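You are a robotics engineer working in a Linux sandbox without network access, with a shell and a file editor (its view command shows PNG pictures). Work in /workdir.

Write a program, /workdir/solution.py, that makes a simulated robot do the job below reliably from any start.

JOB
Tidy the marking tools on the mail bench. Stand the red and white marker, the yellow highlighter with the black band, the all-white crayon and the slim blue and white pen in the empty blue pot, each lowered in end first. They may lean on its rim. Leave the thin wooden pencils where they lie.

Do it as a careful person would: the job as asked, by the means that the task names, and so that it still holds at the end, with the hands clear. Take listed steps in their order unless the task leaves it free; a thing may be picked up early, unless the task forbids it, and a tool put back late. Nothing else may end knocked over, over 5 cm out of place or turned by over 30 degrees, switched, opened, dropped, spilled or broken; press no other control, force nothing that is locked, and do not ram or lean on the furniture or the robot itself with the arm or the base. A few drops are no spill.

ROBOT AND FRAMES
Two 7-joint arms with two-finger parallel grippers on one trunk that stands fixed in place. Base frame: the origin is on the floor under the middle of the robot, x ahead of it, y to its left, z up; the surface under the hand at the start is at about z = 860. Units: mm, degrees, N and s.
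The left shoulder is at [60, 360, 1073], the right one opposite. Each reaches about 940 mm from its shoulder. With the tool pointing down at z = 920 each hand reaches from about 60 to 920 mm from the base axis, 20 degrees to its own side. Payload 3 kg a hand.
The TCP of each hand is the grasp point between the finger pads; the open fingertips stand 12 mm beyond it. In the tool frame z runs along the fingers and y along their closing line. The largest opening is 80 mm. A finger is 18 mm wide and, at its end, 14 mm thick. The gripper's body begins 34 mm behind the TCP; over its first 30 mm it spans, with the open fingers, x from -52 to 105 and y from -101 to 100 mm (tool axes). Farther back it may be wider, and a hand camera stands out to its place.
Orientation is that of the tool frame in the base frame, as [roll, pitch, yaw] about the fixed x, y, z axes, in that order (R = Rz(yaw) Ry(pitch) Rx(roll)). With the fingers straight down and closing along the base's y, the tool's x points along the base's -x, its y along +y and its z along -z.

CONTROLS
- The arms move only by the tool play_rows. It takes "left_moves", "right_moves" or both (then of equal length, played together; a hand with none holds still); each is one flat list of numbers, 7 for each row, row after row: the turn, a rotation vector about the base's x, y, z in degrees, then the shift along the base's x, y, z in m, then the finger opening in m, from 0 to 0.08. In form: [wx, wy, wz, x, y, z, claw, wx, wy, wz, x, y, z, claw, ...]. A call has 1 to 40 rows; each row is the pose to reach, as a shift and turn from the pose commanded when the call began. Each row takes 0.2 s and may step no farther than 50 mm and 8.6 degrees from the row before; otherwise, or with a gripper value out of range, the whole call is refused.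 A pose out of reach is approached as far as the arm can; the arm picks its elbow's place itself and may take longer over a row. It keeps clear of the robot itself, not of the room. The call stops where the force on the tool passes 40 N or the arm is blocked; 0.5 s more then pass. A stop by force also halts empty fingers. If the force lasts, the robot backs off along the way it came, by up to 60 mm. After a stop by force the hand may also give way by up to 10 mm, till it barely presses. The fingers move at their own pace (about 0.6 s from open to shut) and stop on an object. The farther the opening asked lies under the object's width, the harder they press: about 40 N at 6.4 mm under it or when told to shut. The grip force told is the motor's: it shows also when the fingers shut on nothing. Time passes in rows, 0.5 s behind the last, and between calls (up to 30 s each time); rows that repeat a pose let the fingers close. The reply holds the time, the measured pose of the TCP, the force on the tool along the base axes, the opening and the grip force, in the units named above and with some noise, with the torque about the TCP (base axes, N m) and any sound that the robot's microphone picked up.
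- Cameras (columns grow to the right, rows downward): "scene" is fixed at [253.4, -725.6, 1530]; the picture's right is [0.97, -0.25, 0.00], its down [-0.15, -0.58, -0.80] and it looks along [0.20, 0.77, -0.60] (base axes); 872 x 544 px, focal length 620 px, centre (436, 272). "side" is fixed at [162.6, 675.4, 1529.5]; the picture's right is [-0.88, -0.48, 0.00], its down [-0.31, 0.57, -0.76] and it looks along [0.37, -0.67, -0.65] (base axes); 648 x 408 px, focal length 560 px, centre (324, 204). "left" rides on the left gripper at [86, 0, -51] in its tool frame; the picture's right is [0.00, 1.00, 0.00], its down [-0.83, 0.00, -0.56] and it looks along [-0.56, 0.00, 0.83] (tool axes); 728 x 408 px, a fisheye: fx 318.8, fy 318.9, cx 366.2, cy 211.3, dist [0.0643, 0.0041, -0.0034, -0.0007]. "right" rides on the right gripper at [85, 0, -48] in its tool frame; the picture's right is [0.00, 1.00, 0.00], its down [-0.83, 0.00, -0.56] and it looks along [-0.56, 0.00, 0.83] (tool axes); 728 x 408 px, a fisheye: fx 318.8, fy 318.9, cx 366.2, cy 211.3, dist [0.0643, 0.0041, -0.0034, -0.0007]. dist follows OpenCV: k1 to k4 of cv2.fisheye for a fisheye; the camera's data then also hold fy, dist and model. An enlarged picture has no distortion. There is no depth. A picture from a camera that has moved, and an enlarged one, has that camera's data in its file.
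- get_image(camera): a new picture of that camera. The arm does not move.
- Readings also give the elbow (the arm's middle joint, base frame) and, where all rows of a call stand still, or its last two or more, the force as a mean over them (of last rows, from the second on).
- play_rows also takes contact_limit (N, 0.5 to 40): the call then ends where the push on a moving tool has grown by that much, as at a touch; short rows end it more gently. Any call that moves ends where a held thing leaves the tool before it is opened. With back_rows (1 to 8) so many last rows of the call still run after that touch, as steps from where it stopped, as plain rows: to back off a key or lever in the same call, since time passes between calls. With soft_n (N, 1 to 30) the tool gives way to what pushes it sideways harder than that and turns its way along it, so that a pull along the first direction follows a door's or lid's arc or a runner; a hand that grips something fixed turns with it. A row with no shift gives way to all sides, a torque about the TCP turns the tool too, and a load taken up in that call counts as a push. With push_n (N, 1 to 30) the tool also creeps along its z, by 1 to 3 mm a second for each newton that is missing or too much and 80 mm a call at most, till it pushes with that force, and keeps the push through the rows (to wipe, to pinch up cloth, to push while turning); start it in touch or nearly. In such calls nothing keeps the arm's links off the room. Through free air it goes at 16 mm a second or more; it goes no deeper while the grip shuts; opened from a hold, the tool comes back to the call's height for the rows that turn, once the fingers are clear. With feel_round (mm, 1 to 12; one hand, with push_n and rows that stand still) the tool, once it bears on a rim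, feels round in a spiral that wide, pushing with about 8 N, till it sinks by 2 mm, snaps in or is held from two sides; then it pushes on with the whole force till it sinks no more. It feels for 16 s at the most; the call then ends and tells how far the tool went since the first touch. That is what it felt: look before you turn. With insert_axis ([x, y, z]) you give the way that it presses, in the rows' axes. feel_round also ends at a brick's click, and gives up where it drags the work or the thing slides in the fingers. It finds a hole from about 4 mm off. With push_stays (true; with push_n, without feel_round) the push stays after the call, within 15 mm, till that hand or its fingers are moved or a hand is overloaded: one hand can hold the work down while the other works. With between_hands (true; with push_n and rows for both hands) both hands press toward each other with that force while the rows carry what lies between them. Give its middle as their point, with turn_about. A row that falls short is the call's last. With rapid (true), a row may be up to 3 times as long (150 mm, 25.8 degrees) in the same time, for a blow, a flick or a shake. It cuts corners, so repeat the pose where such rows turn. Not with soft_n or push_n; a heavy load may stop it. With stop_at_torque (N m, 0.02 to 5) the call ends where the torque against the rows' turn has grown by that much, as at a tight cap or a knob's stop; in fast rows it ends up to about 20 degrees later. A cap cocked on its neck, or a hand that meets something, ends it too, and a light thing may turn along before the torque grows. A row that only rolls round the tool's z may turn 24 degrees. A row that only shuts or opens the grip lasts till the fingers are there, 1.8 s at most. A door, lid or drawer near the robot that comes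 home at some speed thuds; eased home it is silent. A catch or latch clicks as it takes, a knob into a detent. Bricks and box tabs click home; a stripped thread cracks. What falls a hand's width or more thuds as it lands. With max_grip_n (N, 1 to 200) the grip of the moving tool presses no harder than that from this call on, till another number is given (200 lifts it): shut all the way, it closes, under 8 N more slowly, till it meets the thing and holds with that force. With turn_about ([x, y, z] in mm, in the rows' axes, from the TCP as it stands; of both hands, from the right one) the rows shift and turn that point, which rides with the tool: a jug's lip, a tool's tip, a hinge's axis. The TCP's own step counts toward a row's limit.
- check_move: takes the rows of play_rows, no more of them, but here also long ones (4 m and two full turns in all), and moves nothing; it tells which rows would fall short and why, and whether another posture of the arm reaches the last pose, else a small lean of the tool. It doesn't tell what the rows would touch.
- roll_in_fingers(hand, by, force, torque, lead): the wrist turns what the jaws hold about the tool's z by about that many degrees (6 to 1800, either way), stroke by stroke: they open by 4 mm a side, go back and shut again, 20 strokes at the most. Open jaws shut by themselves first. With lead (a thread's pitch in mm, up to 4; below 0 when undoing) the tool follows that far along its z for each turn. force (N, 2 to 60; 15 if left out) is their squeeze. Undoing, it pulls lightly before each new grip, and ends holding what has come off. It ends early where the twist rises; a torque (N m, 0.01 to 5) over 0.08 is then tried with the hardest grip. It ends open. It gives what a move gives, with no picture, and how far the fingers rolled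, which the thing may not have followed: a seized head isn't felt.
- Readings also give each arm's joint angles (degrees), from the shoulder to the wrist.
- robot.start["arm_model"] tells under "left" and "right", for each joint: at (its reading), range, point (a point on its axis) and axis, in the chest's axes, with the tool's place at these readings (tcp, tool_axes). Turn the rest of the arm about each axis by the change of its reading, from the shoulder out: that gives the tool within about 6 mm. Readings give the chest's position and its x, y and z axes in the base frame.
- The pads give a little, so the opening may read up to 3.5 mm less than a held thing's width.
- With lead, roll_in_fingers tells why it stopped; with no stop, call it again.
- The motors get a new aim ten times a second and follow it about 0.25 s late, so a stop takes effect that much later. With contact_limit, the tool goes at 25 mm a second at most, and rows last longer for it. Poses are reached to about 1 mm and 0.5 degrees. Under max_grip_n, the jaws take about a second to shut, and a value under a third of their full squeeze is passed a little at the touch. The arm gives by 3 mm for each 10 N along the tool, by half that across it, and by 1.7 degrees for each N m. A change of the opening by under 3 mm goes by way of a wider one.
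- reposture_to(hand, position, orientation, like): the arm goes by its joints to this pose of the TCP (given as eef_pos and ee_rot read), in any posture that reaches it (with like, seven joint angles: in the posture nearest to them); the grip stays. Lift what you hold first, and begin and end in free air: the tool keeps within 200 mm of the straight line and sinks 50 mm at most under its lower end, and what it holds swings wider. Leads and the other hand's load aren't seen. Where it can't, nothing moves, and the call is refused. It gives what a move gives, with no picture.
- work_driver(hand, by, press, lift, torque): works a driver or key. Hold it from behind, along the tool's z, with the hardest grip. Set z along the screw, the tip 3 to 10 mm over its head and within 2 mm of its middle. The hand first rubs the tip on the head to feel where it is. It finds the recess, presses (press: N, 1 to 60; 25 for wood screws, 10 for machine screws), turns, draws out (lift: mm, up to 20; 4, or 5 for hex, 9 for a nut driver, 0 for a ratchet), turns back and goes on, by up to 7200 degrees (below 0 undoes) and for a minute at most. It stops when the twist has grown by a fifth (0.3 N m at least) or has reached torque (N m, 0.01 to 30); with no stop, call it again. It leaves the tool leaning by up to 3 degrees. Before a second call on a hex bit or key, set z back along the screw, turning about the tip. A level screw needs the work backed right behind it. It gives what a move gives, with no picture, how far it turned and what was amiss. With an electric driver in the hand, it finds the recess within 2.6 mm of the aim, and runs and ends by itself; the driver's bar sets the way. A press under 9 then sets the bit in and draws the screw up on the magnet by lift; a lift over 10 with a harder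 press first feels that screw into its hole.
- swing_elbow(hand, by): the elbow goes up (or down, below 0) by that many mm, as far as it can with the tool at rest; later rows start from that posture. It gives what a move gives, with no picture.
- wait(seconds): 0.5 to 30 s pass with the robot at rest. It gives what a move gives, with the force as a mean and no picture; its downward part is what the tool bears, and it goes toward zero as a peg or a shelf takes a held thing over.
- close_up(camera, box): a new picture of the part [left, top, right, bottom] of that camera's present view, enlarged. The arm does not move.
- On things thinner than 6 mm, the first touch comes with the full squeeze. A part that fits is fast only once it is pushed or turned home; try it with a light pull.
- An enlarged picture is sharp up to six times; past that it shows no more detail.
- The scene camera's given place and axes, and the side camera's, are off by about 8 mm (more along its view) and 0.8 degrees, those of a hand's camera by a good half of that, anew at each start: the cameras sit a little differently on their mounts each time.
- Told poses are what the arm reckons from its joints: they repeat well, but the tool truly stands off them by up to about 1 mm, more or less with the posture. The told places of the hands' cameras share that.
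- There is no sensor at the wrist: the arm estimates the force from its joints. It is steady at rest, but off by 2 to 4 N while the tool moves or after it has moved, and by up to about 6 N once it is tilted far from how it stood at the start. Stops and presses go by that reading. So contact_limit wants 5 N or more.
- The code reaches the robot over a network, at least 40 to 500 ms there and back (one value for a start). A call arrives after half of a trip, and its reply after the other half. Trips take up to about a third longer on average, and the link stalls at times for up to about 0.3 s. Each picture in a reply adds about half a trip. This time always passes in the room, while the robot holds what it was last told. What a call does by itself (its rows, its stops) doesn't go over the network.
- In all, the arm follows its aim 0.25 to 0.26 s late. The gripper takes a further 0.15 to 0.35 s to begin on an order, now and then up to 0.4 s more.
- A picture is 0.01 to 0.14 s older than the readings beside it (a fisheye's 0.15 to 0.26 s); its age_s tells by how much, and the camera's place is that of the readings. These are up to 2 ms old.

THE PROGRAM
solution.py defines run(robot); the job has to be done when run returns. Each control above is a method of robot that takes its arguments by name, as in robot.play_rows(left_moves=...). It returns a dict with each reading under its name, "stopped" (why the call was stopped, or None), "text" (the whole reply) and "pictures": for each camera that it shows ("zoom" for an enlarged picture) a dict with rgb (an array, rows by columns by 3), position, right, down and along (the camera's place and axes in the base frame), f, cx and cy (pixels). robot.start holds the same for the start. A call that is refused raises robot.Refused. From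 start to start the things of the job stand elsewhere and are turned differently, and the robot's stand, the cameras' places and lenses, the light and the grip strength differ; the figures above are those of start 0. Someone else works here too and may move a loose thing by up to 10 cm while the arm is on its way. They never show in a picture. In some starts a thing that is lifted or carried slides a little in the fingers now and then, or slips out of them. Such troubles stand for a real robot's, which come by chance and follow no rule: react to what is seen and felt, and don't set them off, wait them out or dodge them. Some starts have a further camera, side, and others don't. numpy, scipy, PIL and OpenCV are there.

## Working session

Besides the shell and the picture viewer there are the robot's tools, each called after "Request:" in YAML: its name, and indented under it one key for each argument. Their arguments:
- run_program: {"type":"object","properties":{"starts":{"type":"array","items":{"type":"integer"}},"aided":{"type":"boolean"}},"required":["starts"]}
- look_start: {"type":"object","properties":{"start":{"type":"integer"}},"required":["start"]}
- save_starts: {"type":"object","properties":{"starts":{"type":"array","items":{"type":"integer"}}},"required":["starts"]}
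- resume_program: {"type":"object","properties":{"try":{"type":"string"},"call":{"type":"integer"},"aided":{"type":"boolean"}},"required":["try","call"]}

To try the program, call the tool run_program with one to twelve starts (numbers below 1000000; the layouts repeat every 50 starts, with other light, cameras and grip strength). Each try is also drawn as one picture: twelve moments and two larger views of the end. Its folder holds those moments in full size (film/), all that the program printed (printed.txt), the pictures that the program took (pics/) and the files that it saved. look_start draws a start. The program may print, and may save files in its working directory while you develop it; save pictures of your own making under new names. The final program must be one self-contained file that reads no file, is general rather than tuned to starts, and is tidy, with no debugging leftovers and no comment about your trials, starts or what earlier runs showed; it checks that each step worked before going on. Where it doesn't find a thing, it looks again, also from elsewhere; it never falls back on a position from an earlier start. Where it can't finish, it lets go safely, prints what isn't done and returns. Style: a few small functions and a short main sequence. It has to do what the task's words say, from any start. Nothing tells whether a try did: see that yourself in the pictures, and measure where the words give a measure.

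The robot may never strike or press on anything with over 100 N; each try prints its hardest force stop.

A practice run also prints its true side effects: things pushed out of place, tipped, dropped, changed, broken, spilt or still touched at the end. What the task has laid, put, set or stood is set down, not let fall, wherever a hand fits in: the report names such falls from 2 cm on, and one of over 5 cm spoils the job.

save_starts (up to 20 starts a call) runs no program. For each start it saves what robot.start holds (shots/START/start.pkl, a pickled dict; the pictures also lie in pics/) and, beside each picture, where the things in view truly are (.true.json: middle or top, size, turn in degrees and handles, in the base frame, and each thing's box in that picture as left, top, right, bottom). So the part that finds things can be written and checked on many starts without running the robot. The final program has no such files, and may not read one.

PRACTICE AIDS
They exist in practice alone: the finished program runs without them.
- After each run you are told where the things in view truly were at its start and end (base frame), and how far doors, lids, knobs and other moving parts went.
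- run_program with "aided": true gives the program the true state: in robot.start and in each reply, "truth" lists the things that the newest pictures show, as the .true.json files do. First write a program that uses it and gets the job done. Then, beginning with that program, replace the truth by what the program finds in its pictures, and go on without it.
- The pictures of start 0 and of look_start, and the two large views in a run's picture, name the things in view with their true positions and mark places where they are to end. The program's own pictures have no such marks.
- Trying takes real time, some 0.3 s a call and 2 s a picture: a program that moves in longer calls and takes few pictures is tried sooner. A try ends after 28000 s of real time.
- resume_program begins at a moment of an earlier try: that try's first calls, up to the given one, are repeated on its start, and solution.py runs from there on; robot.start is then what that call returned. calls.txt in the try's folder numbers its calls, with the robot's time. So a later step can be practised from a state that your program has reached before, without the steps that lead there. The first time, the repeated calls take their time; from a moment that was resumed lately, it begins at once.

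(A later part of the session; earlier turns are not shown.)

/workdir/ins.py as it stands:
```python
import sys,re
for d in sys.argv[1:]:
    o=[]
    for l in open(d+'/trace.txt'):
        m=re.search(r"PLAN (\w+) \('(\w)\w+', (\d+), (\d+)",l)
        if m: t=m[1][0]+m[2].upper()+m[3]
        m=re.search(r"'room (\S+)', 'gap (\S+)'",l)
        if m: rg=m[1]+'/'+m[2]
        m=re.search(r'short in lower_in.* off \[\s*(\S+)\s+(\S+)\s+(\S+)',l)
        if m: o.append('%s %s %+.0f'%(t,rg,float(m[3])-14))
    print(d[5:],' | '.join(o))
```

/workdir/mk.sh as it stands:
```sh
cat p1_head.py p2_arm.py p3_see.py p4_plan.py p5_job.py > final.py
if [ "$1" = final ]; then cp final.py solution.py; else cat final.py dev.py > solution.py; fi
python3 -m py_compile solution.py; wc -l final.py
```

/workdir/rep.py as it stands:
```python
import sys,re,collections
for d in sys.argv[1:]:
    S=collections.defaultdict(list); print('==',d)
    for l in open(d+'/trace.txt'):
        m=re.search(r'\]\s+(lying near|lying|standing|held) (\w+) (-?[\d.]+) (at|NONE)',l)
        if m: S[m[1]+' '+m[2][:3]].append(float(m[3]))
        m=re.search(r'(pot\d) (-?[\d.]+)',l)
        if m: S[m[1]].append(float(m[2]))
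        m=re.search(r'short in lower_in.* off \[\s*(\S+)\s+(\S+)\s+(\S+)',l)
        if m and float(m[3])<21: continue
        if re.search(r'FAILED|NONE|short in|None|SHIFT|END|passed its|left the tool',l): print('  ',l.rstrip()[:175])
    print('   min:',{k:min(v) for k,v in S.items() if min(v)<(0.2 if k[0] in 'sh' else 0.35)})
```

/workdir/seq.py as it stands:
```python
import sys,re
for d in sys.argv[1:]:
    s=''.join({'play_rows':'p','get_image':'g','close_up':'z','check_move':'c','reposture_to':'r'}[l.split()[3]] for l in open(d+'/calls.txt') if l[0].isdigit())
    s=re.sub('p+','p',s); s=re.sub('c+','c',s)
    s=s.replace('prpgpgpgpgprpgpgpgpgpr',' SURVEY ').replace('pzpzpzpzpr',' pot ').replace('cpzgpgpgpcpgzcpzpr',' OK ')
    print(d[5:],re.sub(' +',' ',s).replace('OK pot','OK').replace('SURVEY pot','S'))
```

Request:
run_program:
  starts: [32,33,34,35,36,37,38,39,40,41,42,43]

```text
start 32: the program ran to its end; ended at 556 s after 233 calls; force stops 0; side effects: none; picture: runs/016_start32/film.png
truly, at the start (base frame, mm): marker middle [452.0, -186.0, 868.0], turned -104.0 degrees; pencil pot middle [623.0, -70.0, 905.0], turned -79.0 degrees; highlighter middle [661.0, -304.0, 867.0], turned -106.0 degrees; lumber crayon middle [567.0, 261.0, 867.0], turned 39.0 degrees; pen middle [663.0, 94.0, 864.0], turned -121.0 degrees; sample parcel middle [750.0, -380.0, 895.0], turned -88.0 degrees
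truly, at the end (base frame, mm): marker middle [627.0, -82.0, 928.0], turned -20.0 degrees; pencil pot middle [623.0, -70.0, 905.0], turned -80.0 degrees; highlighter middle [639.0, -69.0, 928.0], turned -170.0 degrees; lumber crayon middle [620.0, -57.0, 921.0], turned 150.0 degrees; pen middle [603.0, -76.0, 928.0], turned 87.0 degrees; bid middle [575.0, 620.0, 862.0], turned -176.0 degrees
truly, parts that move: postal scale tare key slides from 0 (shut) to 3 (open) mm: -0 at the start, -0 to -0 on the way, -0 at the end; combs drawer slides from 0 (shut) to 368 (open) mm: 0 at the start, 0 to 0 on the way, 0 at the end; heavy stapler lever turns from 0 (shut) to 24 (open) degrees: -0 at the start, -0 to -0 on the way, -0 at the end; staple driver slides from -1 (shut) to 13 (open) mm: 0 at the start, 0 to 0 on the way, 0 at the end; hole punch lever turns from 0 (shut) to 36 (open) degrees: -0 at the start, -0 to -0 on the way, -0 at the end; staples drawer slides from 0 (shut) to 368 (open) mm: 0 at the start, 0 to 0 on the way, 0 at the end; postage meter clear key slides from 0 (shut) to 3 (open) mm: -0 at the start, -0 to -0 on the way, -0 at the end; postage meter zero key slides from 0 (shut) to 3 (open) mm: -0 at the start, -0 to -0 on the way, -0 at the end

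start 33: the program ran to its end; ended at 407 s after 181 calls; force stops 0; side effects: none; picture: runs/016_start33/film.png
truly, at the start (base frame, mm): marker middle [389.0, -276.0, 868.0], turned 146.0 degrees; pencil pot middle [405.0, 43.0, 905.0], turned -96.0 degrees; highlighter middle [555.0, -131.0, 867.0], turned -53.0 degrees; lumber crayon middle [518.0, 42.0, 867.0], turned 14.0 degrees; pen middle [481.0, 403.0, 864.0], turned -90.0 degrees; sample parcel middle [650.0, -280.0, 895.0], turned -88.0 degrees; postal scale tare key middle [729.0, -335.0, 888.0], slid to -0.0 (shut 0.0, open 3.0); sign in a laminating pouch middle [670.0, 375.0, 861.0], turned -179.0 degrees; sign in a laminating pouch middle [670.0, 235.0, 860.0], turned 178.0 degrees; postal scale middle [822.0, -280.0, 882.0], turned -90.0 degrees; hole punch lever middle [928.0, 280.0, 1051.0], turned to -0.0 degrees (shut 0.0, open 36.0); postage meter clear key middle [869.0, -437.0, 978.0], slid to -0.0 (shut 0.0, open 3.0)
truly, at the end (base frame, mm): marker middle [406.0, 31.0, 928.0], turned 148.0 degrees; pencil pot middle [405.0, 43.0, 905.0], turned -96.0 degrees; highlighter middle [421.0, 45.0, 928.0], turned 171.0 degrees; lumber crayon middle [407.0, 65.0, 921.0], turned 86.0 degrees; pen middle [386.0, 60.0, 932.0], turned -157.0 degrees; contract middle [475.0, -710.0, 862.0], turned 177.0 degrees
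truly, parts that move: postal scale tare key slides from 0 (shut) to 3 (open) mm: -0 at the start, -0 to -0 on the way, -0 at the end; hole punch lever turns from 0 (shut) to 36 (open) degrees: -0 at the start, -0 to -0 on the way, -0 at the end; postage meter clear key slides from 0 (shut) to 3 (open) mm: -0 at the start, -0 to -0 on the way, -0 at the end; laminator power switch turns from -12 (shut) to 12 (open) degrees: -12 at the start, -12 to -12 on the way, -12 at the end; heavy stapler lever turns from 0 (shut) to 24 (open) degrees: -0 at the start, -0 to -0 on the way, -0 at the end; staple driver slides from -1 (shut) to 13 (open) mm: 0 at the start, 0 to 0 on the way, 0 at the end; combs drawer slides from 0 (shut) to 368 (open) mm: 0 at the start, 0 to 0 on the way, 0 at the end; postage meter seven key slides from 0 (shut) to 3 (open) mm: -0 at the start, -0 to -0 on the way, -0 at the end

start 34: the program ran to its end; ended at 622 s after 231 calls; force stops 0; side effects: none; picture: runs/016_start34/film.png
truly, at the start (base frame, mm): marker middle [284.0, 6.0, 868.0], turned -80.0 degrees; pencil pot middle [483.0, -88.0, 905.0], turned -155.0 degrees; highlighter middle [349.0, -317.0, 867.0], turned 159.0 degrees; lumber crayon middle [467.0, 102.0, 867.0], turned -52.0 degrees; pen middle [499.0, 272.0, 864.0], turned -97.0 degrees; hole punch lever middle [828.0, 280.0, 1051.0], turned to -0.0 degrees (shut 0.0, open 36.0); sample parcel middle [550.0, -280.0, 895.0], turned -88.0 degrees; postal scale tare key middle [629.0, -335.0, 888.0], slid to -0.0 (shut 0.0, open 3.0); heavy stapler lever middle [808.0, 73.0, 1043.0], turned to -0.0 degrees (shut 0.0, open 24.0); postage meter clear key middle [769.0, -437.0, 978.0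], slid to -0.0 (shut 0.0, open 3.0); postal scale middle [722.0, -280.0, 882.0], turned -90.0 degrees; postage meter seven key middle [796.0, -437.0, 978.0], slid to -0.0 (shut 0.0, open 3.0); postage meter zero key middle [769.0, -464.0, 978.0], slid to -0.0 (shut 0.0, open 3.0); postage meter four key middle [823.0, -437.0, 978.0], slid to -0.0 (shut 0.0, open 3.0); postage meter eight key middle [796.0, -464.0, 978.0], slid to -0.0 (shut 0.0, open 3.0); postage meter enter key middle [769.0, -491.0, 978.0], slid to -0.0 (shut 0.0, open 3.0)
truly, at the end (base frame, mm): marker middle [467.0, -99.0, 932.0], turned -88.0 degrees; pencil pot middle [483.0, -88.0, 905.0], turned -155.0 degrees; highlighter middle [493.0, -105.0, 931.0], turned 54.0 degrees; lumber crayon middle [496.0, -74.0, 921.0], turned 70.0 degrees; pen middle [460.0, -85.0, 930.0], turned -134.0 degrees; sealed letter middle [557.0, -573.0, 870.0], turned -88.0 degrees; sealed letter middle [557.0, -569.0, 866.0], turned -90.0 degrees; sealed letter middle [557.0, -565.0, 862.0], turned -92.0 degrees; sample parcel middle [550.0, -280.0, 895.0], turned -88.0 degrees; sign in a laminating pouch middle [568.0, 375.0, 861.0], turned 180.0 degrees; contract middle [375.0, -710.0, 862.0], turned 177.0 degrees; postal scale tare key middle [629.0, -335.0, 888.0], slid to -0.0 (shut 0.0, open 3.0); bid middle [375.0, 720.0, 862.0], turned -176.0 degrees; postage meter power switch middle [758.0, -555.0, 979.0], turned to 12.0 degrees (shut -12.0, open 12.0)
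truly, parts that move: hole punch lever turns from 0 (shut) to 36 (open) degrees: -0 at the start, -0 to -0 on the way, -0 at the end; postal scale tare key slides from 0 (shut) to 3 (open) mm: -0 at the start, -0 to -0 on the way, -0 at the end; heavy stapler lever turns from 0 (shut) to 24 (open) degrees: -0 at the start, -0 to -0 on the way, -0 at the end; postage meter clear key slides from 0 (shut) to 3 (open) mm: -0 at the start, -0 to -0 on the way, -0 at the end; postage meter seven key slides from 0 (shut) to 3 (open) mm: -0 at the start, -0 to -0 on the way, -0 at the end; postage meter zero key slides from 0 (shut) to 3 (open) mm: -0 at the start, -0 to -0 on the way, -0 at the end; postage meter four key slides from 0 (shut) to 3 (open) mm: -0 at the start, -0 to -0 on the way, -0 at the end; postage meter eight key slides from 0 (shut) to 3 (open) mm: -0 at the start, -0 to -0 on the way, -0 at the end

start 35: the program ran to its end; ended at 700 s after 295 calls; force stops 0; side effects: none; picture: runs/016_start35/film.png
truly, at the start (base frame, mm): marker middle [657.0, -83.0, 868.0], turned 160.0 degrees; pencil pot middle [635.0, -180.0, 905.0], turned -123.0 degrees; highlighter middle [548.0, -326.0, 867.0], turned 58.0 degrees; lumber crayon middle [519.0, 383.0, 867.0], turned 92.0 degrees; pen middle [671.0, 71.0, 864.0], turned -55.0 degrees; sample parcel middle [800.0, -230.0, 895.0], turned -88.0 degrees
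truly, at the end (base frame, mm): marker middle [621.0, -195.0, 932.0], turned -75.0 degrees; pencil pot middle [635.0, -180.0, 905.0], turned -123.0 degrees; highlighter middle [655.0, -189.0, 932.0], turned -136.0 degrees; lumber crayon middle [644.0, -163.0, 921.0], turned 140.0 degrees; pen middle [613.0, -181.0, 929.0], turned 59.0 degrees
truly, parts that move: combs drawer slides from 0 (shut) to 368 (open) mm: 0 at the start, 0 to 0 on the way, 0 at the end; postal scale tare key slides from 0 (shut) to 3 (open) mm: -0 at the start, -0 to -0 on the way, -0 at the end; postage meter seven key slides from 0 (shut) to 3 (open) mm: -0 at the start, -0 to -0 on the way, -0 at the end; staples drawer slides from 0 (shut) to 368 (open) mm: 0 at the start, 0 to 0 on the way, 0 at the end; postage meter enter key slides from 0 (shut) to 3 (open) mm: -0 at the start, -0 to -0 on the way, -0 at the end; envelope cupboard left door turns from 0 (shut) to 105 (open) degrees: 0 at the start, 0 to 0 on the way, 0 at the end; postage meter clear key slides from 0 (shut) to 3 (open) mm: -0 at the start, -0 to -0 on the way, -0 at the end; postage meter zero key slides from 0 (shut) to 3 (open) mm: -0 at the start, -0 to -0 on the way, -0 at the end

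start 36: the program ran to its end; ended at 407 s after 180 calls; force stops 0; side effects: none; picture: runs/016_start36/film.png
truly, at the start (base frame, mm): marker middle [448.0, 97.0, 868.0], turned 73.0 degrees; pencil pot middle [359.0, -30.0, 905.0], turned -27.0 degrees; highlighter middle [257.0, -255.0, 867.0], turned 97.0 degrees; lumber crayon middle [318.0, 98.0, 867.0], turned -20.0 degrees; pen middle [367.0, 244.0, 864.0], turned -77.0 degrees; hole punch lever middle [828.0, 280.0, 1051.0], turned to -0.0 degrees (shut 0.0, open 36.0); heavy stapler lever middle [808.0, 73.0, 1043.0], turned to -0.0 degrees (shut 0.0, open 24.0); sample parcel middle [550.0, -280.0, 895.0], turned -88.0 degrees; sign in a laminating pouch middle [570.0, 375.0, 861.0], turned -179.0 degrees; sign in a laminating pouch middle [570.0, 235.0, 860.0], turned 178.0 degrees; postal scale middle [722.0, -280.0, 882.0], turned -90.0 degrees; postal scale tare key middle [629.0, -335.0, 888.0], slid to -0.0 (shut 0.0, open 3.0); laminator power switch middle [774.0, 530.0, 952.0], turned to -12.0 degrees (shut -12.0, open 12.0); postage meter clear key middle [769.0, -437.0, 978.0], slid to -0.0 (shut 0.0, open 3.0); staple driver middle [841.0, 73.0, 937.0], slid to 0.0 (shut -1.0, open 13.0); heavy stapler middle [787.0, -15.0, 915.0], turned -90.0 degrees
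truly, at the end (base frame, mm): marker middle [340.0, -29.0, 931.0], turned 10.0 degrees; pencil pot middle [359.0, -30.0, 905.0], turned -27.0 degrees; highlighter middle [378.0, -38.0, 931.0], turned 5.0 degrees; lumber crayon middle [374.0, -19.0, 922.0], turned -156.0 degrees; pen middle [348.0, -12.0, 931.0], turned -5.0 degrees; sealed letter middle [557.0, -573.0, 870.0], turned -88.0 degrees; sealed letter middle [557.0, -569.0, 866.0], turned -90.0 degrees; sealed letter middle [557.0, -565.0, 862.0], turned -92.0 degrees; sample parcel middle [550.0, -280.0, 895.0], turned -88.0 degrees; sign in a laminating pouch middle [570.0, 375.0, 861.0], turned -179.0 degrees; postal scale tare key middle [629.0, -335.0, 888.0], slid to -0.0 (shut 0.0, open 3.0); contract middle [375.0, -710.0, 862.0], turned 177.0 degrees; bid middle [375.0, 720.0, 862.0], turned -176.0 degrees; postage meter power switch middle [758.0, -555.0, 979.0], turned to 12.0 degrees (shut -12.0, open 12.0)
truly, parts that move: hole punch lever turns from 0 (shut) to 36 (open) degrees: -0 at the start, -0 to -0 on the way, -0 at the end; heavy stapler lever turns from 0 (shut) to 24 (open) degrees: -0 at the start, -0 to -0 on the way, -0 at the end; postal scale tare key slides from 0 (shut) to 3 (open) mm: -0 at the start, -0 to -0 on the way, -0 at the end; laminator power switch turns from -12 (shut) to 12 (open) degrees: -12 at the start, -12 to -12 on the way, -12 at the end; postage meter clear key slides from 0 (shut) to 3 (open) mm: -0 at the start, -0 to -0 on the way, -0 at the end; staple driver slides from -1 (shut) to 13 (open) mm: 0 at the start, 0 to 0 on the way, 0 at the end; punch pins slides from -1 (shut) to 14 (open) mm: 0 at the start, 0 to 0 on the way, 0 at the end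; postage meter power switch turns from -12 (shut) to 12 (open) degrees: 12 at the start, 12 to 12 on the way, 12 at the end

start 37: the program ran to its end; ended at 463 s after 183 calls; force stops 0; side effects: none; picture: runs/016_start37/film.png
truly, at the start (base frame, mm): marker middle [441.0, 88.0, 868.0], turned -170.0 degrees; pencil pot middle [437.0, -131.0, 905.0], turned 132.0 degrees; highlighter middle [375.0, -308.0, 867.0], turned 43.0 degrees; lumber crayon middle [525.0, -3.0, 867.0], turned -102.0 degrees; pen middle [434.0, 225.0, 864.0], turned 22.0 degrees; hole punch lever middle [878.0, 280.0, 1051.0], turned to -0.0 degrees (shut 0.0, open 36.0); sample parcel middle [600.0, -280.0, 895.0], turned -88.0 degrees; heavy stapler lever middle [858.0, 73.0, 1043.0], turned to -0.0 degrees (shut 0.0, open 24.0); postal scale tare key middle [679.0, -335.0, 888.0], slid to -0.0 (shut 0.0, open 3.0); sign in a laminating pouch middle [620.0, 235.0, 860.0], turned 178.0 degrees; sign in a laminating pouch middle [620.0, 375.0, 861.0], turned -179.0 degrees; postal scale middle [772.0, -280.0, 882.0], turned -90.0 degrees; postage meter clear key middle [819.0, -437.0, 978.0], slid to -0.0 (shut 0.0, open 3.0); laminator power switch middle [824.0, 530.0, 952.0], turned to -12.0 degrees (shut -12.0, open 12.0)
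truly, at the end (base frame, mm): marker middle [426.0, -147.0, 932.0], turned -72.0 degrees; pencil pot middle [437.0, -131.0, 905.0], turned 132.0 degrees; highlighter middle [446.0, -135.0, 931.0], turned 149.0 degrees; lumber crayon middle [447.0, -114.0, 921.0], turned 170.0 degrees; pen middle [415.0, -134.0, 929.0], turned -115.0 degrees; sealed letter middle [607.0, -573.0, 870.0], turned -88.0 degrees; sealed letter middle [607.0, -569.0, 866.0], turned -90.0 degrees; sealed letter middle [607.0, -565.0, 862.0], turned -92.0 degrees; contract middle [425.0, -710.0, 862.0], turned 177.0 degrees; sample parcel middle [600.0, -280.0, 895.0], turned -88.0 degrees; bid middle [425.0, 720.0, 862.0], turned -176.0 degrees
truly, parts that move: hole punch lever turns from 0 (shut) to 36 (open) degrees: -0 at the start, -0 to -0 on the way, -0 at the end; heavy stapler lever turns from 0 (shut) to 24 (open) degrees: -0 at the start, -0 to -0 on the way, -0 at the end; postal scale tare key slides from 0 (shut) to 3 (open) mm: -0 at the start, -0 to -0 on the way, -0 at the end; postage meter clear key slides from 0 (shut) to 3 (open) mm: -0 at the start, -0 to -0 on the way, -0 at the end; laminator power switch turns from -12 (shut) to 12 (open) degrees: -12 at the start, -12 to -12 on the way, -12 at the end; laminator front upper roller turns from 0 (shut) to 360 (open) degrees: 0 at the start, 0 to 0 on the way, 0 at the end; staple driver slides from -1 (shut) to 13 (open) mm: 0 at the start, 0 to 0 on the way, 0 at the end; combs drawer slides from 0 (shut) to 368 (open) mm: 0 at the start, 0 to 0 on the way, 0 at the end

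start 38: the program ran to its end; ended at 1307 s after 552 calls; force stops 0; side effects: none; picture: runs/016_start38/film.png
truly, at the start (base frame, mm): marker middle [398.0, -205.0, 868.0], turned -33.0 degrees; pencil pot middle [491.0, -54.0, 905.0], turned -17.0 degrees; highlighter middle [392.0, -432.0, 867.0], turned -172.0 degrees; lumber crayon middle [357.0, 269.0, 867.0], turned 84.0 degrees; pen middle [283.0, 134.0, 864.0], turned -71.0 degrees; sign in a laminating pouch middle [570.0, 185.0, 860.0], turned 178.0 degrees; hole punch lever middle [827.0, 230.0, 1051.0], turned to -0.0 degrees (shut 0.0, open 36.0); heavy stapler lever middle [808.0, 23.0, 1043.0], turned to -0.0 degrees (shut 0.0, open 24.0); sign in a laminating pouch middle [570.0, 325.0, 861.0], turned -179.0 degrees; postage meter clear key middle [769.0, -487.0, 978.0], slid to -0.0 (shut 0.0, open 3.0); sample parcel middle [550.0, -330.0, 895.0], turned -88.0 degrees; postal scale tare key middle [629.0, -385.0, 888.0], slid to -0.0 (shut 0.0, open 3.0); postage meter zero key middle [769.0, -514.0, 978.0], slid to -0.0 (shut 0.0, open 3.0); postage meter seven key middle [796.0, -487.0, 978.0], slid to -0.0 (shut 0.0, open 3.0); postage meter enter key middle [769.0, -541.0, 978.0], slid to -0.0 (shut 0.0, open 3.0); postage meter eight key middle [796.0, -514.0, 978.0], slid to -0.0 (shut 0.0, open 3.0)
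truly, at the end (base frame, mm): marker middle [479.0, -66.0, 932.0], turned -126.0 degrees; pencil pot middle [491.0, -54.0, 905.0], turned -17.0 degrees; highlighter middle [504.0, -48.0, 929.0], turned -106.0 degrees; lumber crayon middle [483.0, -35.0, 921.0], turned 44.0 degrees; pen middle [474.0, -41.0, 928.0], turned 77.0 degrees; sample parcel middle [550.0, -330.0, 895.0], turned -88.0 degrees; bid middle [375.0, 670.0, 862.0], turned -176.0 degrees; sealed letter middle [557.0, -623.0, 870.0], turned -88.0 degrees; sealed letter middle [557.0, -619.0, 866.0], turned -90.0 degrees; postal scale tare key middle [629.0, -385.0, 888.0], slid to -0.0 (shut 0.0, open 3.0); sealed letter middle [557.0, -615.0, 862.0], turned -92.0 degrees; sign in a laminating pouch middle [570.0, 325.0, 861.0], turned -179.0 degrees
truly, parts that move: hole punch lever turns from 0 (shut) to 36 (open) degrees: -0 at the start, -0 to -0 on the way, -0 at the end; heavy stapler lever turns from 0 (shut) to 24 (open) degrees: -0 at the start, -0 to -0 on the way, -0 at the end; postage meter clear key slides from 0 (shut) to 3 (open) mm: -0 at the start, -0 to -0 on the way, -0 at the end; postal scale tare key slides from 0 (shut) to 3 (open) mm: -0 at the start, -0 to -0 on the way, -0 at the end; postage meter zero key slides from 0 (shut) to 3 (open) mm: -0 at the start, -0 to -0 on the way, -0 at the end; postage meter seven key slides from 0 (shut) to 3 (open) mm: -0 at the start, -0 to -0 on the way, -0 at the end; postage meter enter key slides from 0 (shut) to 3 (open) mm: -0 at the start, -0 to -0 on the way, -0 at the end; postage meter eight key slides from 0 (shut) to 3 (open) mm: -0 at the start, -0 to -0 on the way, -0 at the end

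start 39: the program ran to its end; ended at 932 s after 338 calls; force stops 0; side effects: none; picture: runs/016_start39/film.png
truly, at the start (base frame, mm): marker middle [639.0, 46.0, 868.0], turned 126.0 degrees; pencil pot middle [774.0, 22.0, 905.0], turned -153.0 degrees; highlighter middle [647.0, -248.0, 867.0], turned -150.0 degrees; lumber crayon middle [732.0, 199.0, 867.0], turned -152.0 degrees; pen middle [684.0, 321.0, 864.0], turned -124.0 degrees; sample parcel middle [900.0, -230.0, 895.0], turned -88.0 degrees
truly, at the end (base frame, mm): marker middle [757.0, 11.0, 932.0], turned -84.0 degrees; pencil pot middle [774.0, 22.0, 905.0], turned -153.0 degrees; highlighter middle [792.0, 23.0, 932.0], turned 42.0 degrees; lumber crayon middle [782.0, 40.0, 921.0], turned 157.0 degrees; pen middle [751.0, 25.0, 931.0], turned -141.0 degrees
truly, parts that move: combs drawer slides from 0 (shut) to 368 (open) mm: 0 at the start, 0 to 0 on the way, 0 at the end; staples drawer slides from 0 (shut) to 368 (open) mm: 0 at the start, 0 to 0 on the way, 0 at the end; postal scale tare key slides from 0 (shut) to 3 (open) mm: -0 at the start, -0 to -0 on the way, -0 at the end; heavy stapler lever turns from 0 (shut) to 24 (open) degrees: -0 at the start, -0 to -0 on the way, -0 at the end; envelope cupboard left door turns from 0 (shut) to 105 (open) degrees: 0 at the start, 0 to 0 on the way, 0 at the end; staple driver slides from -1 (shut) to 13 (open) mm: 0 at the start, 0 to 0 on the way, 0 at the end

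start 40: the program ran to its end; ended at 414 s after 180 calls; force stops 1, the hardest at 40 N; side effects: none; picture: runs/016_start40/film.png
truly, at the start (base frame, mm): marker middle [352.0, -242.0, 868.0], turned 140.0 degrees; pencil pot middle [552.0, -3.0, 905.0], turned -39.0 degrees; highlighter middle [358.0, 25.0, 867.0], turned 162.0 degrees; lumber crayon middle [497.0, 85.0, 867.0], turned -180.0 degrees; pen middle [393.0, 195.0, 864.0], turned 52.0 degrees; heavy stapler lever middle [858.0, 123.0, 1043.0], turned to -0.0 degrees (shut 0.0, open 24.0); hole punch lever middle [878.0, 330.0, 1051.0], turned to -0.0 degrees (shut 0.0, open 36.0); sample parcel middle [600.0, -230.0, 895.0], turned -88.0 degrees; sign in a laminating pouch middle [620.0, 285.0, 860.0], turned 178.0 degrees; postal scale tare key middle [679.0, -285.0, 888.0], slid to -0.0 (shut 0.0, open 3.0); postage meter clear key middle [819.0, -387.0, 978.0], slid to -0.0 (shut 0.0, open 3.0); staple driver middle [891.0, 123.0, 937.0], slid to 0.0 (shut -1.0, open 13.0); sign in a laminating pouch middle [620.0, 425.0, 861.0], turned -179.0 degrees
truly, at the end (base frame, mm): marker middle [532.0, -7.0, 931.0], turned 162.0 degrees; pencil pot middle [552.0, -3.0, 905.0], turned -39.0 degrees; highlighter middle [568.0, -17.0, 932.0], turned 3.0 degrees; lumber crayon middle [562.0, -1.0, 921.0], turned 49.0 degrees; pen middle [546.0, 18.0, 931.0], turned -88.0 degrees; contract middle [425.0, -660.0, 862.0], turned 177.0 degrees; sealed letter middle [607.0, -523.0, 870.0], turned -88.0 degrees; sealed letter middle [607.0, -519.0, 866.0], turned -90.0 degrees; sealed letter middle [607.0, -515.0, 862.0], turned -92.0 degrees; sign in a laminating pouch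 middle [620.0, 425.0, 861.0], turned -179.0 degrees
truly, parts that move: heavy stapler lever turns from 0 (shut) to 24 (open) degrees: -0 at the start, -0 to -0 on the way, -0 at the end; hole punch lever turns from 0 (shut) to 36 (open) degrees: -0 at the start, -0 to -0 on the way, -0 at the end; postal scale tare key slides from 0 (shut) to 3 (open) mm: -0 at the start, -0 to -0 on the way, -0 at the end; postage meter clear key slides from 0 (shut) to 3 (open) mm: -0 at the start, -0 to -0 on the way, -0 at the end; staple driver slides from -1 (shut) to 13 (open) mm: 0 at the start, 0 to 0 on the way, 0 at the end; laminator power switch turns from -12 (shut) to 12 (open) degrees: -12 at the start, -12 to -12 on the way, -12 at the end; postage meter zero key slides from 0 (shut) to 3 (open) mm: -0 at the start, -0 to -0 on the way, -0 at the end; postage meter enter key slides from 0 (shut) to 3 (open) mm: -0 at the start, -0 to -0 on the way, -0 at the end

start 41: the program ran to its end; ended at 660 s after 292 calls; force stops 0; side effects: none; picture: runs/016_start41/film.png
truly, at the start (base frame, mm): marker middle [632.0, -105.0, 868.0], turned 172.0 degrees; pencil pot middle [428.0, 90.0, 905.0], turned -112.0 degrees; highlighter middle [431.0, -320.0, 867.0], turned 137.0 degrees; lumber crayon middle [624.0, 115.0, 867.0], turned 62.0 degrees; pen middle [537.0, 227.0, 864.0], turned -114.0 degrees; sample parcel middle [700.0, -230.0, 895.0], turned -88.0 degrees; postal scale tare key middle [779.0, -285.0, 888.0], slid to -0.0 (shut 0.0, open 3.0); sign in a laminating pouch middle [720.0, 285.0, 860.0], turned 178.0 degrees; postage meter clear key middle [919.0, -387.0, 978.0], slid to -0.0 (shut 0.0, open 3.0); postage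 meter zero key middle [919.0, -414.0, 978.0], slid to -0.0 (shut 0.0, open 3.0); heavy stapler lever middle [958.0, 123.0, 1043.0], turned to -0.0 degrees (shut 0.0, open 24.0); postage meter enter key middle [919.0, -441.0, 978.0], slid to -0.0 (shut 0.0, open 3.0); postage meter seven key middle [946.0, -387.0, 978.0], slid to -0.0 (shut 0.0, open 3.0); sign in a laminating pouch middle [720.0, 425.0, 861.0], turned -179.0 degrees; sealed letter middle [707.0, -523.0, 870.0], turned -88.0 degrees; sealed letter middle [707.0, -519.0, 866.0], turned -90.0 degrees
truly, at the end (base frame, mm): marker middle [407.0, 87.0, 932.0], turned -144.0 degrees; pencil pot middle [428.0, 90.0, 905.0], turned -112.0 degrees; highlighter middle [435.0, 76.0, 931.0], turned -25.0 degrees; lumber crayon middle [422.0, 102.0, 919.0], turned 165.0 degrees; pen middle [421.0, 115.0, 931.0], turned 3.0 degrees; contract middle [525.0, -660.0, 862.0], turned 177.0 degrees
truly, parts that move: postal scale tare key slides from 0 (shut) to 3 (open) mm: -0 at the start, -0 to -0 on the way, -0 at the end; postage meter clear key slides from 0 (shut) to 3 (open) mm: -0 at the start, -0 to -0 on the way, -0 at the end; postage meter zero key slides from 0 (shut) to 3 (open) mm: -0 at the start, -0 to -0 on the way, -0 at the end; heavy stapler lever turns from 0 (shut) to 24 (open) degrees: -0 at the start, -0 to -0 on the way, -0 at the end; postage meter enter key slides from 0 (shut) to 3 (open) mm: -0 at the start, -0 to -0 on the way, -0 at the end; postage meter seven key slides from 0 (shut) to 3 (open) mm: -0 at the start, -0 to -0 on the way, -0 at the end; hole punch lever turns from 0 (shut) to 36 (open) degrees: -0 at the start, -0 to -0 on the way, -0 at the end; combs drawer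 slides from 0 (shut) to 368 (open) mm: 0 at the start, 0 to 0 on the way, 0 at the end

start 42: the program ran to its end; ended at 446 s after 181 calls; force stops 0; side effects: none; picture: runs/016_start42/film.png
truly, at the start (base frame, mm): marker middle [389.0, -237.0, 868.0], turned -154.0 degrees; pencil pot middle [534.0, 187.0, 905.0], turned -170.0 degrees; highlighter middle [500.0, 11.0, 867.0], turned 167.0 degrees; lumber crayon middle [355.0, 171.0, 866.0], turned -76.0 degrees; pen middle [485.0, 361.0, 864.0], turned -46.0 degrees; sample parcel middle [650.0, -180.0, 895.0], turned -88.0 degrees; postal scale tare key middle [729.0, -235.0, 888.0], slid to -0.0 (shut 0.0, open 3.0); postal scale middle [823.0, -180.0, 882.0], turned -90.0 degrees; postage meter clear key middle [869.0, -337.0, 978.0], slid to -0.0 (shut 0.0, open 3.0); heavy stapler lever middle [908.0, 173.0, 1043.0], turned to -0.0 degrees (shut 0.0, open 24.0); postage meter seven key middle [896.0, -337.0, 978.0], slid to -0.0 (shut 0.0, open 3.0); postage meter zero key middle [869.0, -364.0, 978.0], slid to -0.0 (shut 0.0, open 3.0); sign in a laminating pouch middle [670.0, 475.0, 861.0], turned -179.0 degrees; sign in a laminating pouch middle [670.0, 335.0, 860.0], turned 178.0 degrees; postage meter eight key middle [896.0, -364.0, 978.0], slid to -0.0 (shut 0.0, open 3.0); postage meter four key middle [923.0, -337.0, 978.0], slid to -0.0 (shut 0.0, open 3.0)
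truly, at the end (base frame, mm): marker middle [515.0, 187.0, 931.0], turned 14.0 degrees; pencil pot middle [534.0, 187.0, 905.0], turned -170.0 degrees; highlighter middle [546.0, 171.0, 932.0], turned -95.0 degrees; lumber crayon middle [541.0, 203.0, 921.0], turned 30.0 degrees; pen middle [522.0, 208.0, 931.0], turned -83.0 degrees; contract middle [475.0, -610.0, 862.0], turned 177.0 degrees
truly, parts that move: postal scale tare key slides from 0 (shut) to 3 (open) mm: -0 at the start, -0 to -0 on the way, -0 at the end; postage meter clear key slides from 0 (shut) to 3 (open) mm: -0 at the start, -0 to -0 on the way, -0 at the end; heavy stapler lever turns from 0 (shut) to 24 (open) degrees: -0 at the start, -0 to -0 on the way, -0 at the end; postage meter seven key slides from 0 (shut) to 3 (open) mm: -0 at the start, -0 to -0 on the way, -0 at the end; postage meter zero key slides from 0 (shut) to 3 (open) mm: -0 at the start, -0 to -0 on the way, -0 at the end; postage meter eight key slides from 0 (shut) to 3 (open) mm: -0 at the start, -0 to -0 on the way, -0 at the end; postage meter four key slides from 0 (shut) to 3 (open) mm: -0 at the start, -0 to -0 on the way, -0 at the end; hole punch lever turns from 0 (shut) to 36 (open) degrees: -0 at the start, -0 to -0 on the way, -0 at the end

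start 43: the program ran to its end; ended at 513 s after 231 calls; force stops 0; side effects: none; picture: runs/016_start43/film.png
truly, at the start (base frame, mm): marker middle [297.0, -49.0, 868.0], turned 145.0 degrees; pencil pot middle [392.0, 157.0, 905.0], turned 16.0 degrees; highlighter middle [404.0, -249.0, 867.0], turned -49.0 degrees; lumber crayon middle [346.0, 306.0, 867.0], turned 109.0 degrees; pen middle [418.0, 468.0, 864.0], turned -174.0 degrees; heavy stapler lever middle [808.0, 123.0, 1043.0], turned to -0.0 degrees (shut 0.0, open 24.0); sample parcel middle [550.0, -230.0, 895.0], turned -88.0 degrees; hole punch lever middle [828.0, 330.0, 1051.0], turned to -0.0 degrees (shut 0.0, open 36.0); postal scale tare key middle [629.0, -285.0, 888.0], slid to -0.0 (shut 0.0, open 3.0); postal scale middle [722.0, -230.0, 882.0], turned -90.0 degrees; sign in a laminating pouch middle [570.0, 425.0, 861.0], turned -179.0 degrees; sign in a laminating pouch middle [570.0, 285.0, 860.0], turned 178.0 degrees; postage meter clear key middle [769.0, -387.0, 978.0], slid to -0.0 (shut 0.0, open 3.0); staple driver middle [841.0, 123.0, 937.0], slid to 0.0 (shut -1.0, open 13.0); postage meter seven key middle [796.0, -387.0, 978.0], slid to -0.0 (shut 0.0, open 3.0); laminator power switch middle [774.0, 580.0, 952.0], turned to -12.0 degrees (shut -12.0, open 12.0)
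truly, at the end (base frame, mm): marker middle [374.0, 148.0, 931.0], turned 49.0 degrees; pencil pot middle [393.0, 154.0, 905.0], turned 17.0 degrees; highlighter middle [392.0, 141.0, 931.0], turned -131.0 degrees; lumber crayon middle [408.0, 167.0, 921.0], turned 72.0 degrees; pen middle [375.0, 169.0, 932.0], turned -53.0 degrees; sealed letter middle [557.0, -523.0, 870.0], turned -88.0 degrees; sealed letter middle [557.0, -519.0, 866.0], turned -90.0 degrees; sealed letter middle [557.0, -515.0, 862.0], turned -92.0 degrees; contract middle [375.0, -660.0, 862.0], turned 177.0 degrees; sign in a laminating pouch middle [570.0, 425.0, 861.0], turned -179.0 degrees; postage meter power switch middle [758.0, -505.0, 979.0], turned to 12.0 degrees (shut -12.0, open 12.0)
truly, parts that move: heavy stapler lever turns from 0 (shut) to 24 (open) degrees: -0 at the start, -0 to -0 on the way, -0 at the end; hole punch lever turns from 0 (shut) to 36 (open) degrees: -0 at the start, -0 to -0 on the way, -0 at the end; postal scale tare key slides from 0 (shut) to 3 (open) mm: -0 at the start, -0 to -0 on the way, -0 at the end; postage meter clear key slides from 0 (shut) to 3 (open) mm: -0 at the start, -0 to -0 on the way, -0 at the end; staple driver slides from -1 (shut) to 13 (open) mm: 0 at the start, 0 to 0 on the way, 0 at the end; postage meter seven key slides from 0 (shut) to 3 (open) mm: -0 at the start, -0 to -0 on the way, -0 at the end; laminator power switch turns from -12 (shut) to 12 (open) degrees: -12 at the start, -12 to -12 on the way, -12 at the end; postage meter power switch turns from -12 (shut) to 12 (open) degrees: 12 at the start, 12 to 12 on the way, 12 at the end
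```

```bash
cd /workdir && export OMP_NUM_THREADS=1 OPENBLAS_NUM_THREADS=1; cp solution.py sol_v2_12of12.py; cat runs/016_*/printed.txt; python3 seq.py runs/016_*; timeout 560 python3 -u replay.py runs/016_start38 runs/016_start39 runs/016_start43 | cut -c1-130
```

```text
016_start32  S OK cpzgpgpgpr S OK OK OK 
016_start33  S OK OK OK OK 
016_start34  S OK OK cpzgpgpgpr S OK OK 
016_start35  S OK OK OK cpzgpgpgpr S cpzgpgpgpr S OK 
016_start36  S OK OK OK OK 
016_start37  S OK OK OK OK 
016_start38  S cpzgpgpgpr S cpzgpgpgpr S cpzgpgpgpr S cpzgpgpgpr S OK cpzgpgpgpr S cpzgpgpgpcprpr S OK OK cpzgpgpgpr S OK 
016_start39  S cpzgpgpgpcpr S cpzgpgpgpcpr S OK OK cpzgpgpr S OK OK 
016_start40  S OK OK OK OK 
016_start41  S cpzgpgpgpr S OK cpzgpgpgpcprpr S OK OK OK 
016_start42  S OK OK OK OK 
016_start43  S OK OK cpzgpgpgpr S OK OK 
== runs/016_start38
 survey mar 0.53 [ 398. -204.] | hig 0.54 [ 390. -431.] | cra 0.24 [356. 273.] | pen 0.53 [282. 136.]
   FAIL marker ['054_left 0.49/1.5', '058_left 0.5/1.7', '060_left -0.25/109.2'] ppp rppr
 survey mar 0.57 [ 469. -164.] | hig 0.54 [ 390. -431.] | cra 0.29 [356. 273.] | pen 0.55 [282. 136.]
   FAIL marker ['116_left 0.57/2.8', '118_left 0.49/0.7', '120_left 0.34/0.3'] ppppp rppr
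 survey mar 0.52 [ 476. -167.] | hig 0.54 [ 390. -431.] | cra 0.27 [355. 273.] | pen 0.53 [282. 136.]
   FAIL marker ['174_left 0.57/2.2', '176_left 0.47/0.4', '179_left 0.32/1.6'] ppppp rppr
 survey mar 0.57 [ 489. -183.] | hig 0.54 [ 390. -431.] | cra 0.24 [355. 273.] | pen 0.52 [282. 136.]
   FAIL marker ['231_right 0.6/0.8', '233_right 0.46/1.2', '235_right 0.34/1.2'] ppppppp rppr
 survey mar 0.57 [ 489. -184.] | hig 0.54 [ 390. -431.] | cra 0.31 [356. 273.] | pen 0.54 [282. 136.]
   FAIL crayon ['326_left 0.43/2.1', '329_left 0.33/1.5', '331_left 0.2/0.7'] ppppp rppr
 survey mar 0.54 [ 489. -184.] | cra 0.27 [361. 259.] | pen 0.52 [282. 136.]
   FAIL crayon ['382_right 0.47/3.2', '384_right 0.32/2.8', '387_right 0.27/1.2'] pp cpppr
 survey mar 0.58 [ 489. -184.] | cra 0.41 [435.  90.] | pen 0.54 [282. 136.]
   FAIL marker ['517_right 0.47/0.8', '519_right 0.38/0.9', '521_right 0.24/0.5'] ppppppp rppr
 survey mar 0.5 [365. 175.]
== runs/016_start39
 survey mar 0.51 [637.  46.] | hig 0.49 [ 643. -247.] | cra 0.46 [730. 198.] | pen 0.55 [683. 321.]
   FAIL marker ['056_right 0.53/1.1', '059_right 0.5/1.3', '061_right 0.46/0.8'] pp cpppppr
 survey mar 0.51 [637.  45.] | hig 0.48 [ 644. -247.] | cra 0.46 [729. 200.] | pen 0.57 [683. 321.]
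   FAIL marker ['123_right 0.53/1.1', '125_right 0.51/0.8', '128_right 0.45/1.1'] pp cpppppr
 survey mar 0.53 [637.  44.] | hig 0.5 [ 644. -248.] | cra 0.47 [730. 197.] | pen 0.56 [683. 321.]
   FAIL crayon ['264_left 0.38/1.6', '266_left -0.15/79.6'] ppp rppr
 survey cra 0.46 [759. 292.] | pen 0.58 [683. 321.]
== runs/016_start43
 survey mar 0.43 [295. -49.] | hig 0.53 [ 405. -250.] | cra 0.3 [341. 306.] | pen 0.58 [416. 467.]
   FAIL crayon ['136_left 0.44/3.9', '139_left 0.34/1.8', '141_left -0.18/61.8'] ppp rppr
 survey cra 0.34 [425. 344.] | pen 0.59 [416. 467.]
```

```bash
cd /workdir && sh mk.sh
```

```text
832 final.py
```

Request:
run_program:
  starts: [39,40,43]
  aided: true

```text
start 39: the program ran to its end; ended at 800 s after 289 calls; force stops 0; side effects: none; picture: runs/017_start39/film.png
truly, at the start (base frame, mm): marker middle [639.0, 46.0, 868.0], turned 126.0 degrees; pencil pot middle [774.0, 22.0, 905.0], turned -153.0 degrees; highlighter middle [647.0, -248.0, 867.0], turned -150.0 degrees; lumber crayon middle [732.0, 199.0, 867.0], turned -152.0 degrees; pen middle [684.0, 321.0, 864.0], turned -124.0 degrees; sample parcel middle [900.0, -230.0, 895.0], turned -88.0 degrees
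truly, at the end (base frame, mm): marker middle [762.0, 5.0, 932.0], turned -67.0 degrees; pencil pot middle [774.0, 22.0, 905.0], turned -153.0 degrees; highlighter middle [769.0, 29.0, 925.0], turned 124.0 degrees; lumber crayon middle [778.0, 42.0, 922.0], turned 50.0 degrees; pen middle [749.0, 15.0, 931.0], turned -104.0 degrees
truly, parts that move: combs drawer slides from 0 (shut) to 368 (open) mm: 0 at the start, 0 to 0 on the way, 0 at the end; staples drawer slides from 0 (shut) to 368 (open) mm: 0 at the start, 0 to 0 on the way, 0 at the end; postal scale tare key slides from 0 (shut) to 3 (open) mm: -0 at the start, -0 to -0 on the way, -0 at the end; heavy stapler lever turns from 0 (shut) to 24 (open) degrees: -0 at the start, -0 to -0 on the way, -0 at the end; staple driver slides from -1 (shut) to 13 (open) mm: 0 at the start, 0 to 0 on the way, 0 at the end; envelope cupboard left door turns from 0 (shut) to 105 (open) degrees: 0 at the start, 0 to 0 on the way, 0 at the end

start 40: the program ran to its end; ended at 536 s after 231 calls; force stops 0; side effects: none; picture: runs/017_start40/film.png
truly, at the start (base frame, mm): marker middle [352.0, -242.0, 868.0], turned 140.0 degrees; pencil pot middle [552.0, -3.0, 905.0], turned -39.0 degrees; highlighter middle [358.0, 25.0, 867.0], turned 162.0 degrees; lumber crayon middle [497.0, 85.0, 867.0], turned -180.0 degrees; pen middle [393.0, 195.0, 864.0], turned 52.0 degrees; heavy stapler lever middle [858.0, 123.0, 1043.0], turned to -0.0 degrees (shut 0.0, open 24.0); hole punch lever middle [878.0, 330.0, 1051.0], turned to -0.0 degrees (shut 0.0, open 36.0); sample parcel middle [600.0, -230.0, 895.0], turned -88.0 degrees; sign in a laminating pouch middle [620.0, 285.0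, 860.0], turned 178.0 degrees; postal scale tare key middle [679.0, -285.0, 888.0], slid to -0.0 (shut 0.0, open 3.0); postage meter clear key middle [819.0, -387.0, 978.0], slid to -0.0 (shut 0.0, open 3.0); staple driver middle [891.0, 123.0, 937.0], slid to 0.0 (shut -1.0, open 13.0); sign in a laminating pouch middle [620.0, 425.0, 861.0], turned -179.0 degrees
truly, at the end (base frame, mm): marker middle [532.0, -6.0, 931.0], turned 167.0 degrees; pencil pot middle [552.0, -3.0, 905.0], turned -39.0 degrees; highlighter middle [559.0, -23.0, 932.0], turned 3.0 degrees; lumber crayon middle [564.0, 9.0, 921.0], turned -37.0 degrees; pen middle [556.0, 18.0, 930.0], turned -136.0 degrees; contract middle [425.0, -660.0, 862.0], turned 177.0 degrees; sealed letter middle [607.0, -523.0, 870.0], turned -88.0 degrees; sealed letter middle [607.0, -519.0, 866.0], turned -90.0 degrees; sealed letter middle [607.0, -515.0, 862.0], turned -92.0 degrees; sign in a laminating pouch middle [620.0, 425.0, 861.0], turned -179.0 degrees
truly, parts that move: heavy stapler lever turns from 0 (shut) to 24 (open) degrees: -0 at the start, -0 to -0 on the way, -0 at the end; hole punch lever turns from 0 (shut) to 36 (open) degrees: -0 at the start, -0 to -0 on the way, -0 at the end; postal scale tare key slides from 0 (shut) to 3 (open) mm: -0 at the start, -0 to -0 on the way, -0 at the end; postage meter clear key slides from 0 (shut) to 3 (open) mm: -0 at the start, -0 to -0 on the way, -0 at the end; staple driver slides from -1 (shut) to 13 (open) mm: 0 at the start, 0 to 0 on the way, 0 at the end; laminator power switch turns from -12 (shut) to 12 (open) degrees: -12 at the start, -12 to -12 on the way, -12 at the end; postage meter zero key slides from 0 (shut) to 3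 (open) mm: -0 at the start, -0 to -0 on the way, -0 at the end; postage meter enter key slides from 0 (shut) to 3 (open) mm: -0 at the start, -0 to -0 on the way, -0 at the end

start 43: the program ran to its end; ended at 679 s after 313 calls; force stops 0; side effects: none; picture: runs/017_start43/film.png
truly, at the start (base frame, mm): marker middle [297.0, -49.0, 868.0], turned 145.0 degrees; pencil pot middle [392.0, 157.0, 905.0], turned 16.0 degrees; highlighter middle [404.0, -249.0, 867.0], turned -49.0 degrees; lumber crayon middle [346.0, 306.0, 867.0], turned 109.0 degrees; pen middle [418.0, 468.0, 864.0], turned -174.0 degrees; heavy stapler lever middle [808.0, 123.0, 1043.0], turned to -0.0 degrees (shut 0.0, open 24.0); sample parcel middle [550.0, -230.0, 895.0], turned -88.0 degrees; hole punch lever middle [828.0, 330.0, 1051.0], turned to -0.0 degrees (shut 0.0, open 36.0); postal scale tare key middle [629.0, -285.0, 888.0], slid to -0.0 (shut 0.0, open 3.0); postal scale middle [722.0, -230.0, 882.0], turned -90.0 degrees; sign in a laminating pouch middle [570.0, 425.0, 861.0], turned -179.0 degrees; sign in a laminating pouch middle [570.0, 285.0, 860.0], turned 178.0 degrees; postage meter clear key middle [769.0, -387.0, 978.0], slid to -0.0 (shut 0.0, open 3.0); staple driver middle [841.0, 123.0, 937.0], slid to 0.0 (shut -1.0, open 13.0); postage meter seven key middle [796.0, -387.0, 978.0], slid to -0.0 (shut 0.0, open 3.0); laminator power switch middle [774.0, 580.0, 952.0], turned to -12.0 degrees (shut -12.0, open 12.0)
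truly, at the end (base frame, mm): marker middle [383.0, 128.0, 932.0], turned -79.0 degrees; pencil pot middle [396.0, 144.0, 905.0], turned 19.0 degrees; highlighter middle [406.0, 148.0, 927.0], turned -118.0 degrees; lumber crayon middle [384.0, 152.0, 920.0], turned 24.0 degrees; pen middle [374.0, 140.0, 929.0], turned 75.0 degrees; sealed letter middle [557.0, -523.0, 870.0], turned -88.0 degrees; sealed letter middle [557.0, -519.0, 866.0], turned -90.0 degrees; sealed letter middle [557.0, -515.0, 862.0], turned -92.0 degrees; sign in a laminating pouch middle [570.0, 425.0, 861.0], turned -179.0 degrees; contract middle [375.0, -660.0, 862.0], turned 177.0 degrees; postage meter power switch middle [758.0, -505.0, 979.0], turned to 12.0 degrees (shut -12.0, open 12.0)
truly, parts that move: heavy stapler lever turns from 0 (shut) to 24 (open) degrees: -0 at the start, -0 to -0 on the way, -0 at the end; hole punch lever turns from 0 (shut) to 36 (open) degrees: -0 at the start, -0 to -0 on the way, -0 at the end; postal scale tare key slides from 0 (shut) to 3 (open) mm: -0 at the start, -0 to -0 on the way, -0 at the end; postage meter clear key slides from 0 (shut) to 3 (open) mm: -0 at the start, -0 to -0 on the way, -0 at the end; staple driver slides from -1 (shut) to 13 (open) mm: 0 at the start, 0 to 0 on the way, 0 at the end; postage meter seven key slides from 0 (shut) to 3 (open) mm: -0 at the start, -0 to -0 on the way, -0 at the end; laminator power switch turns from -12 (shut) to 12 (open) degrees: -12 at the start, -12 to -12 on the way, -12 at the end; postage meter power switch turns from -12 (shut) to 12 (open) degrees: 12 at the start, 12 to 12 on the way, 12 at the end
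```

```bash
cd /workdir && cp sol_v2_12of12.py solution.py; python3 rep.py runs/017_*; python3 ins.py runs/017_*; grep -h "check:" runs/017_*/trace.txt | cut -c1-220 | head -12
```

```text
== runs/017_start39
   [48 135s]   place None
   [54 157s] tidy marker FAILED
   [102 290s]   place None
   [108 312s] tidy marker FAILED
   [289 800s] END cpu 124
   min: {'lying near cra': 0.25, 'standing cra': 0.19}
== runs/017_start40
   [47 119s]   lying near marker -0.11 NONE [ 269.  -141.6  135.5]
   [47 119s]   pick FAILED w 33.7
   [52 130s] tidy marker FAILED
   [199 469s]   pot1 0.13 NONE
   [214 500s]   pot1 0.19 NONE
   [231 536s] END cpu 96
   min: {'pot1': 0.13, 'lying near mar': -0.11, 'standing hig': 0.18, 'lying near cra': 0.13}
== runs/017_start43
   [125 279s]       move fell short in lower_in left [ 362.9  183.7 1056.7  158.4   71.4   62.5] off [-12.1   2.9 103.2  -0.3  -0.   -0.1] [  36.4  -34.7  -36.   164.1   62.6   6
   [126 281s]   lower FAILED
   [165 360s]   standing crayon 0.01 NONE [16.5 -0.  -8.4 25.  -0.   1. ] [16.5 -0.  -8.4 25.  -0.   1. ]
   [165 360s] tidy crayon FAILED
   [192 410s]   lying crayon 0.09 NONE [332.2 635.6 185.4]
   [203 443s]   standing crayon 0.02 NONE [25.7  3.5 -5.6 25.8  1.4  1. ] [25.7  3.5 -5.6 25.8  1.4  1. ]
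   [239 524s]   standing crayon 0.02 NONE [-16.8  14.2 -22.  -14.8   1.2   1. ] [-16.8  14.2 -22.  -14.8   1.2   1. ]
   [239 524s] tidy pen FAILED
   [313 679s] END cpu 115
   min: {'lying cra': 0.09, 'lying near cra': 0.19, 'held cra': 0.12, 'standing cra': 0.01}
017_start39 mR20 15.4/6.5 +1 | hR45 6.3/3.5 +2 | cL37 0.2/1.5 +4 | pL45 6.3/-0.3 +2
017_start40 mR37 13.7/6.5 +1 | hR45 6.6/3.5 +2 | cL29 5.7/6.7 +3 | pL45 4.4/4.1 +2
017_start43 mR45 14.0/6.5 +1 | hR45 6.4/6.7 +2 | cL10 0.8/1.0 +89 | cL10 2.2/3.5 -0 | pL37 7.4/3.5 +2 | cL45 1.4/3.5 +3
```

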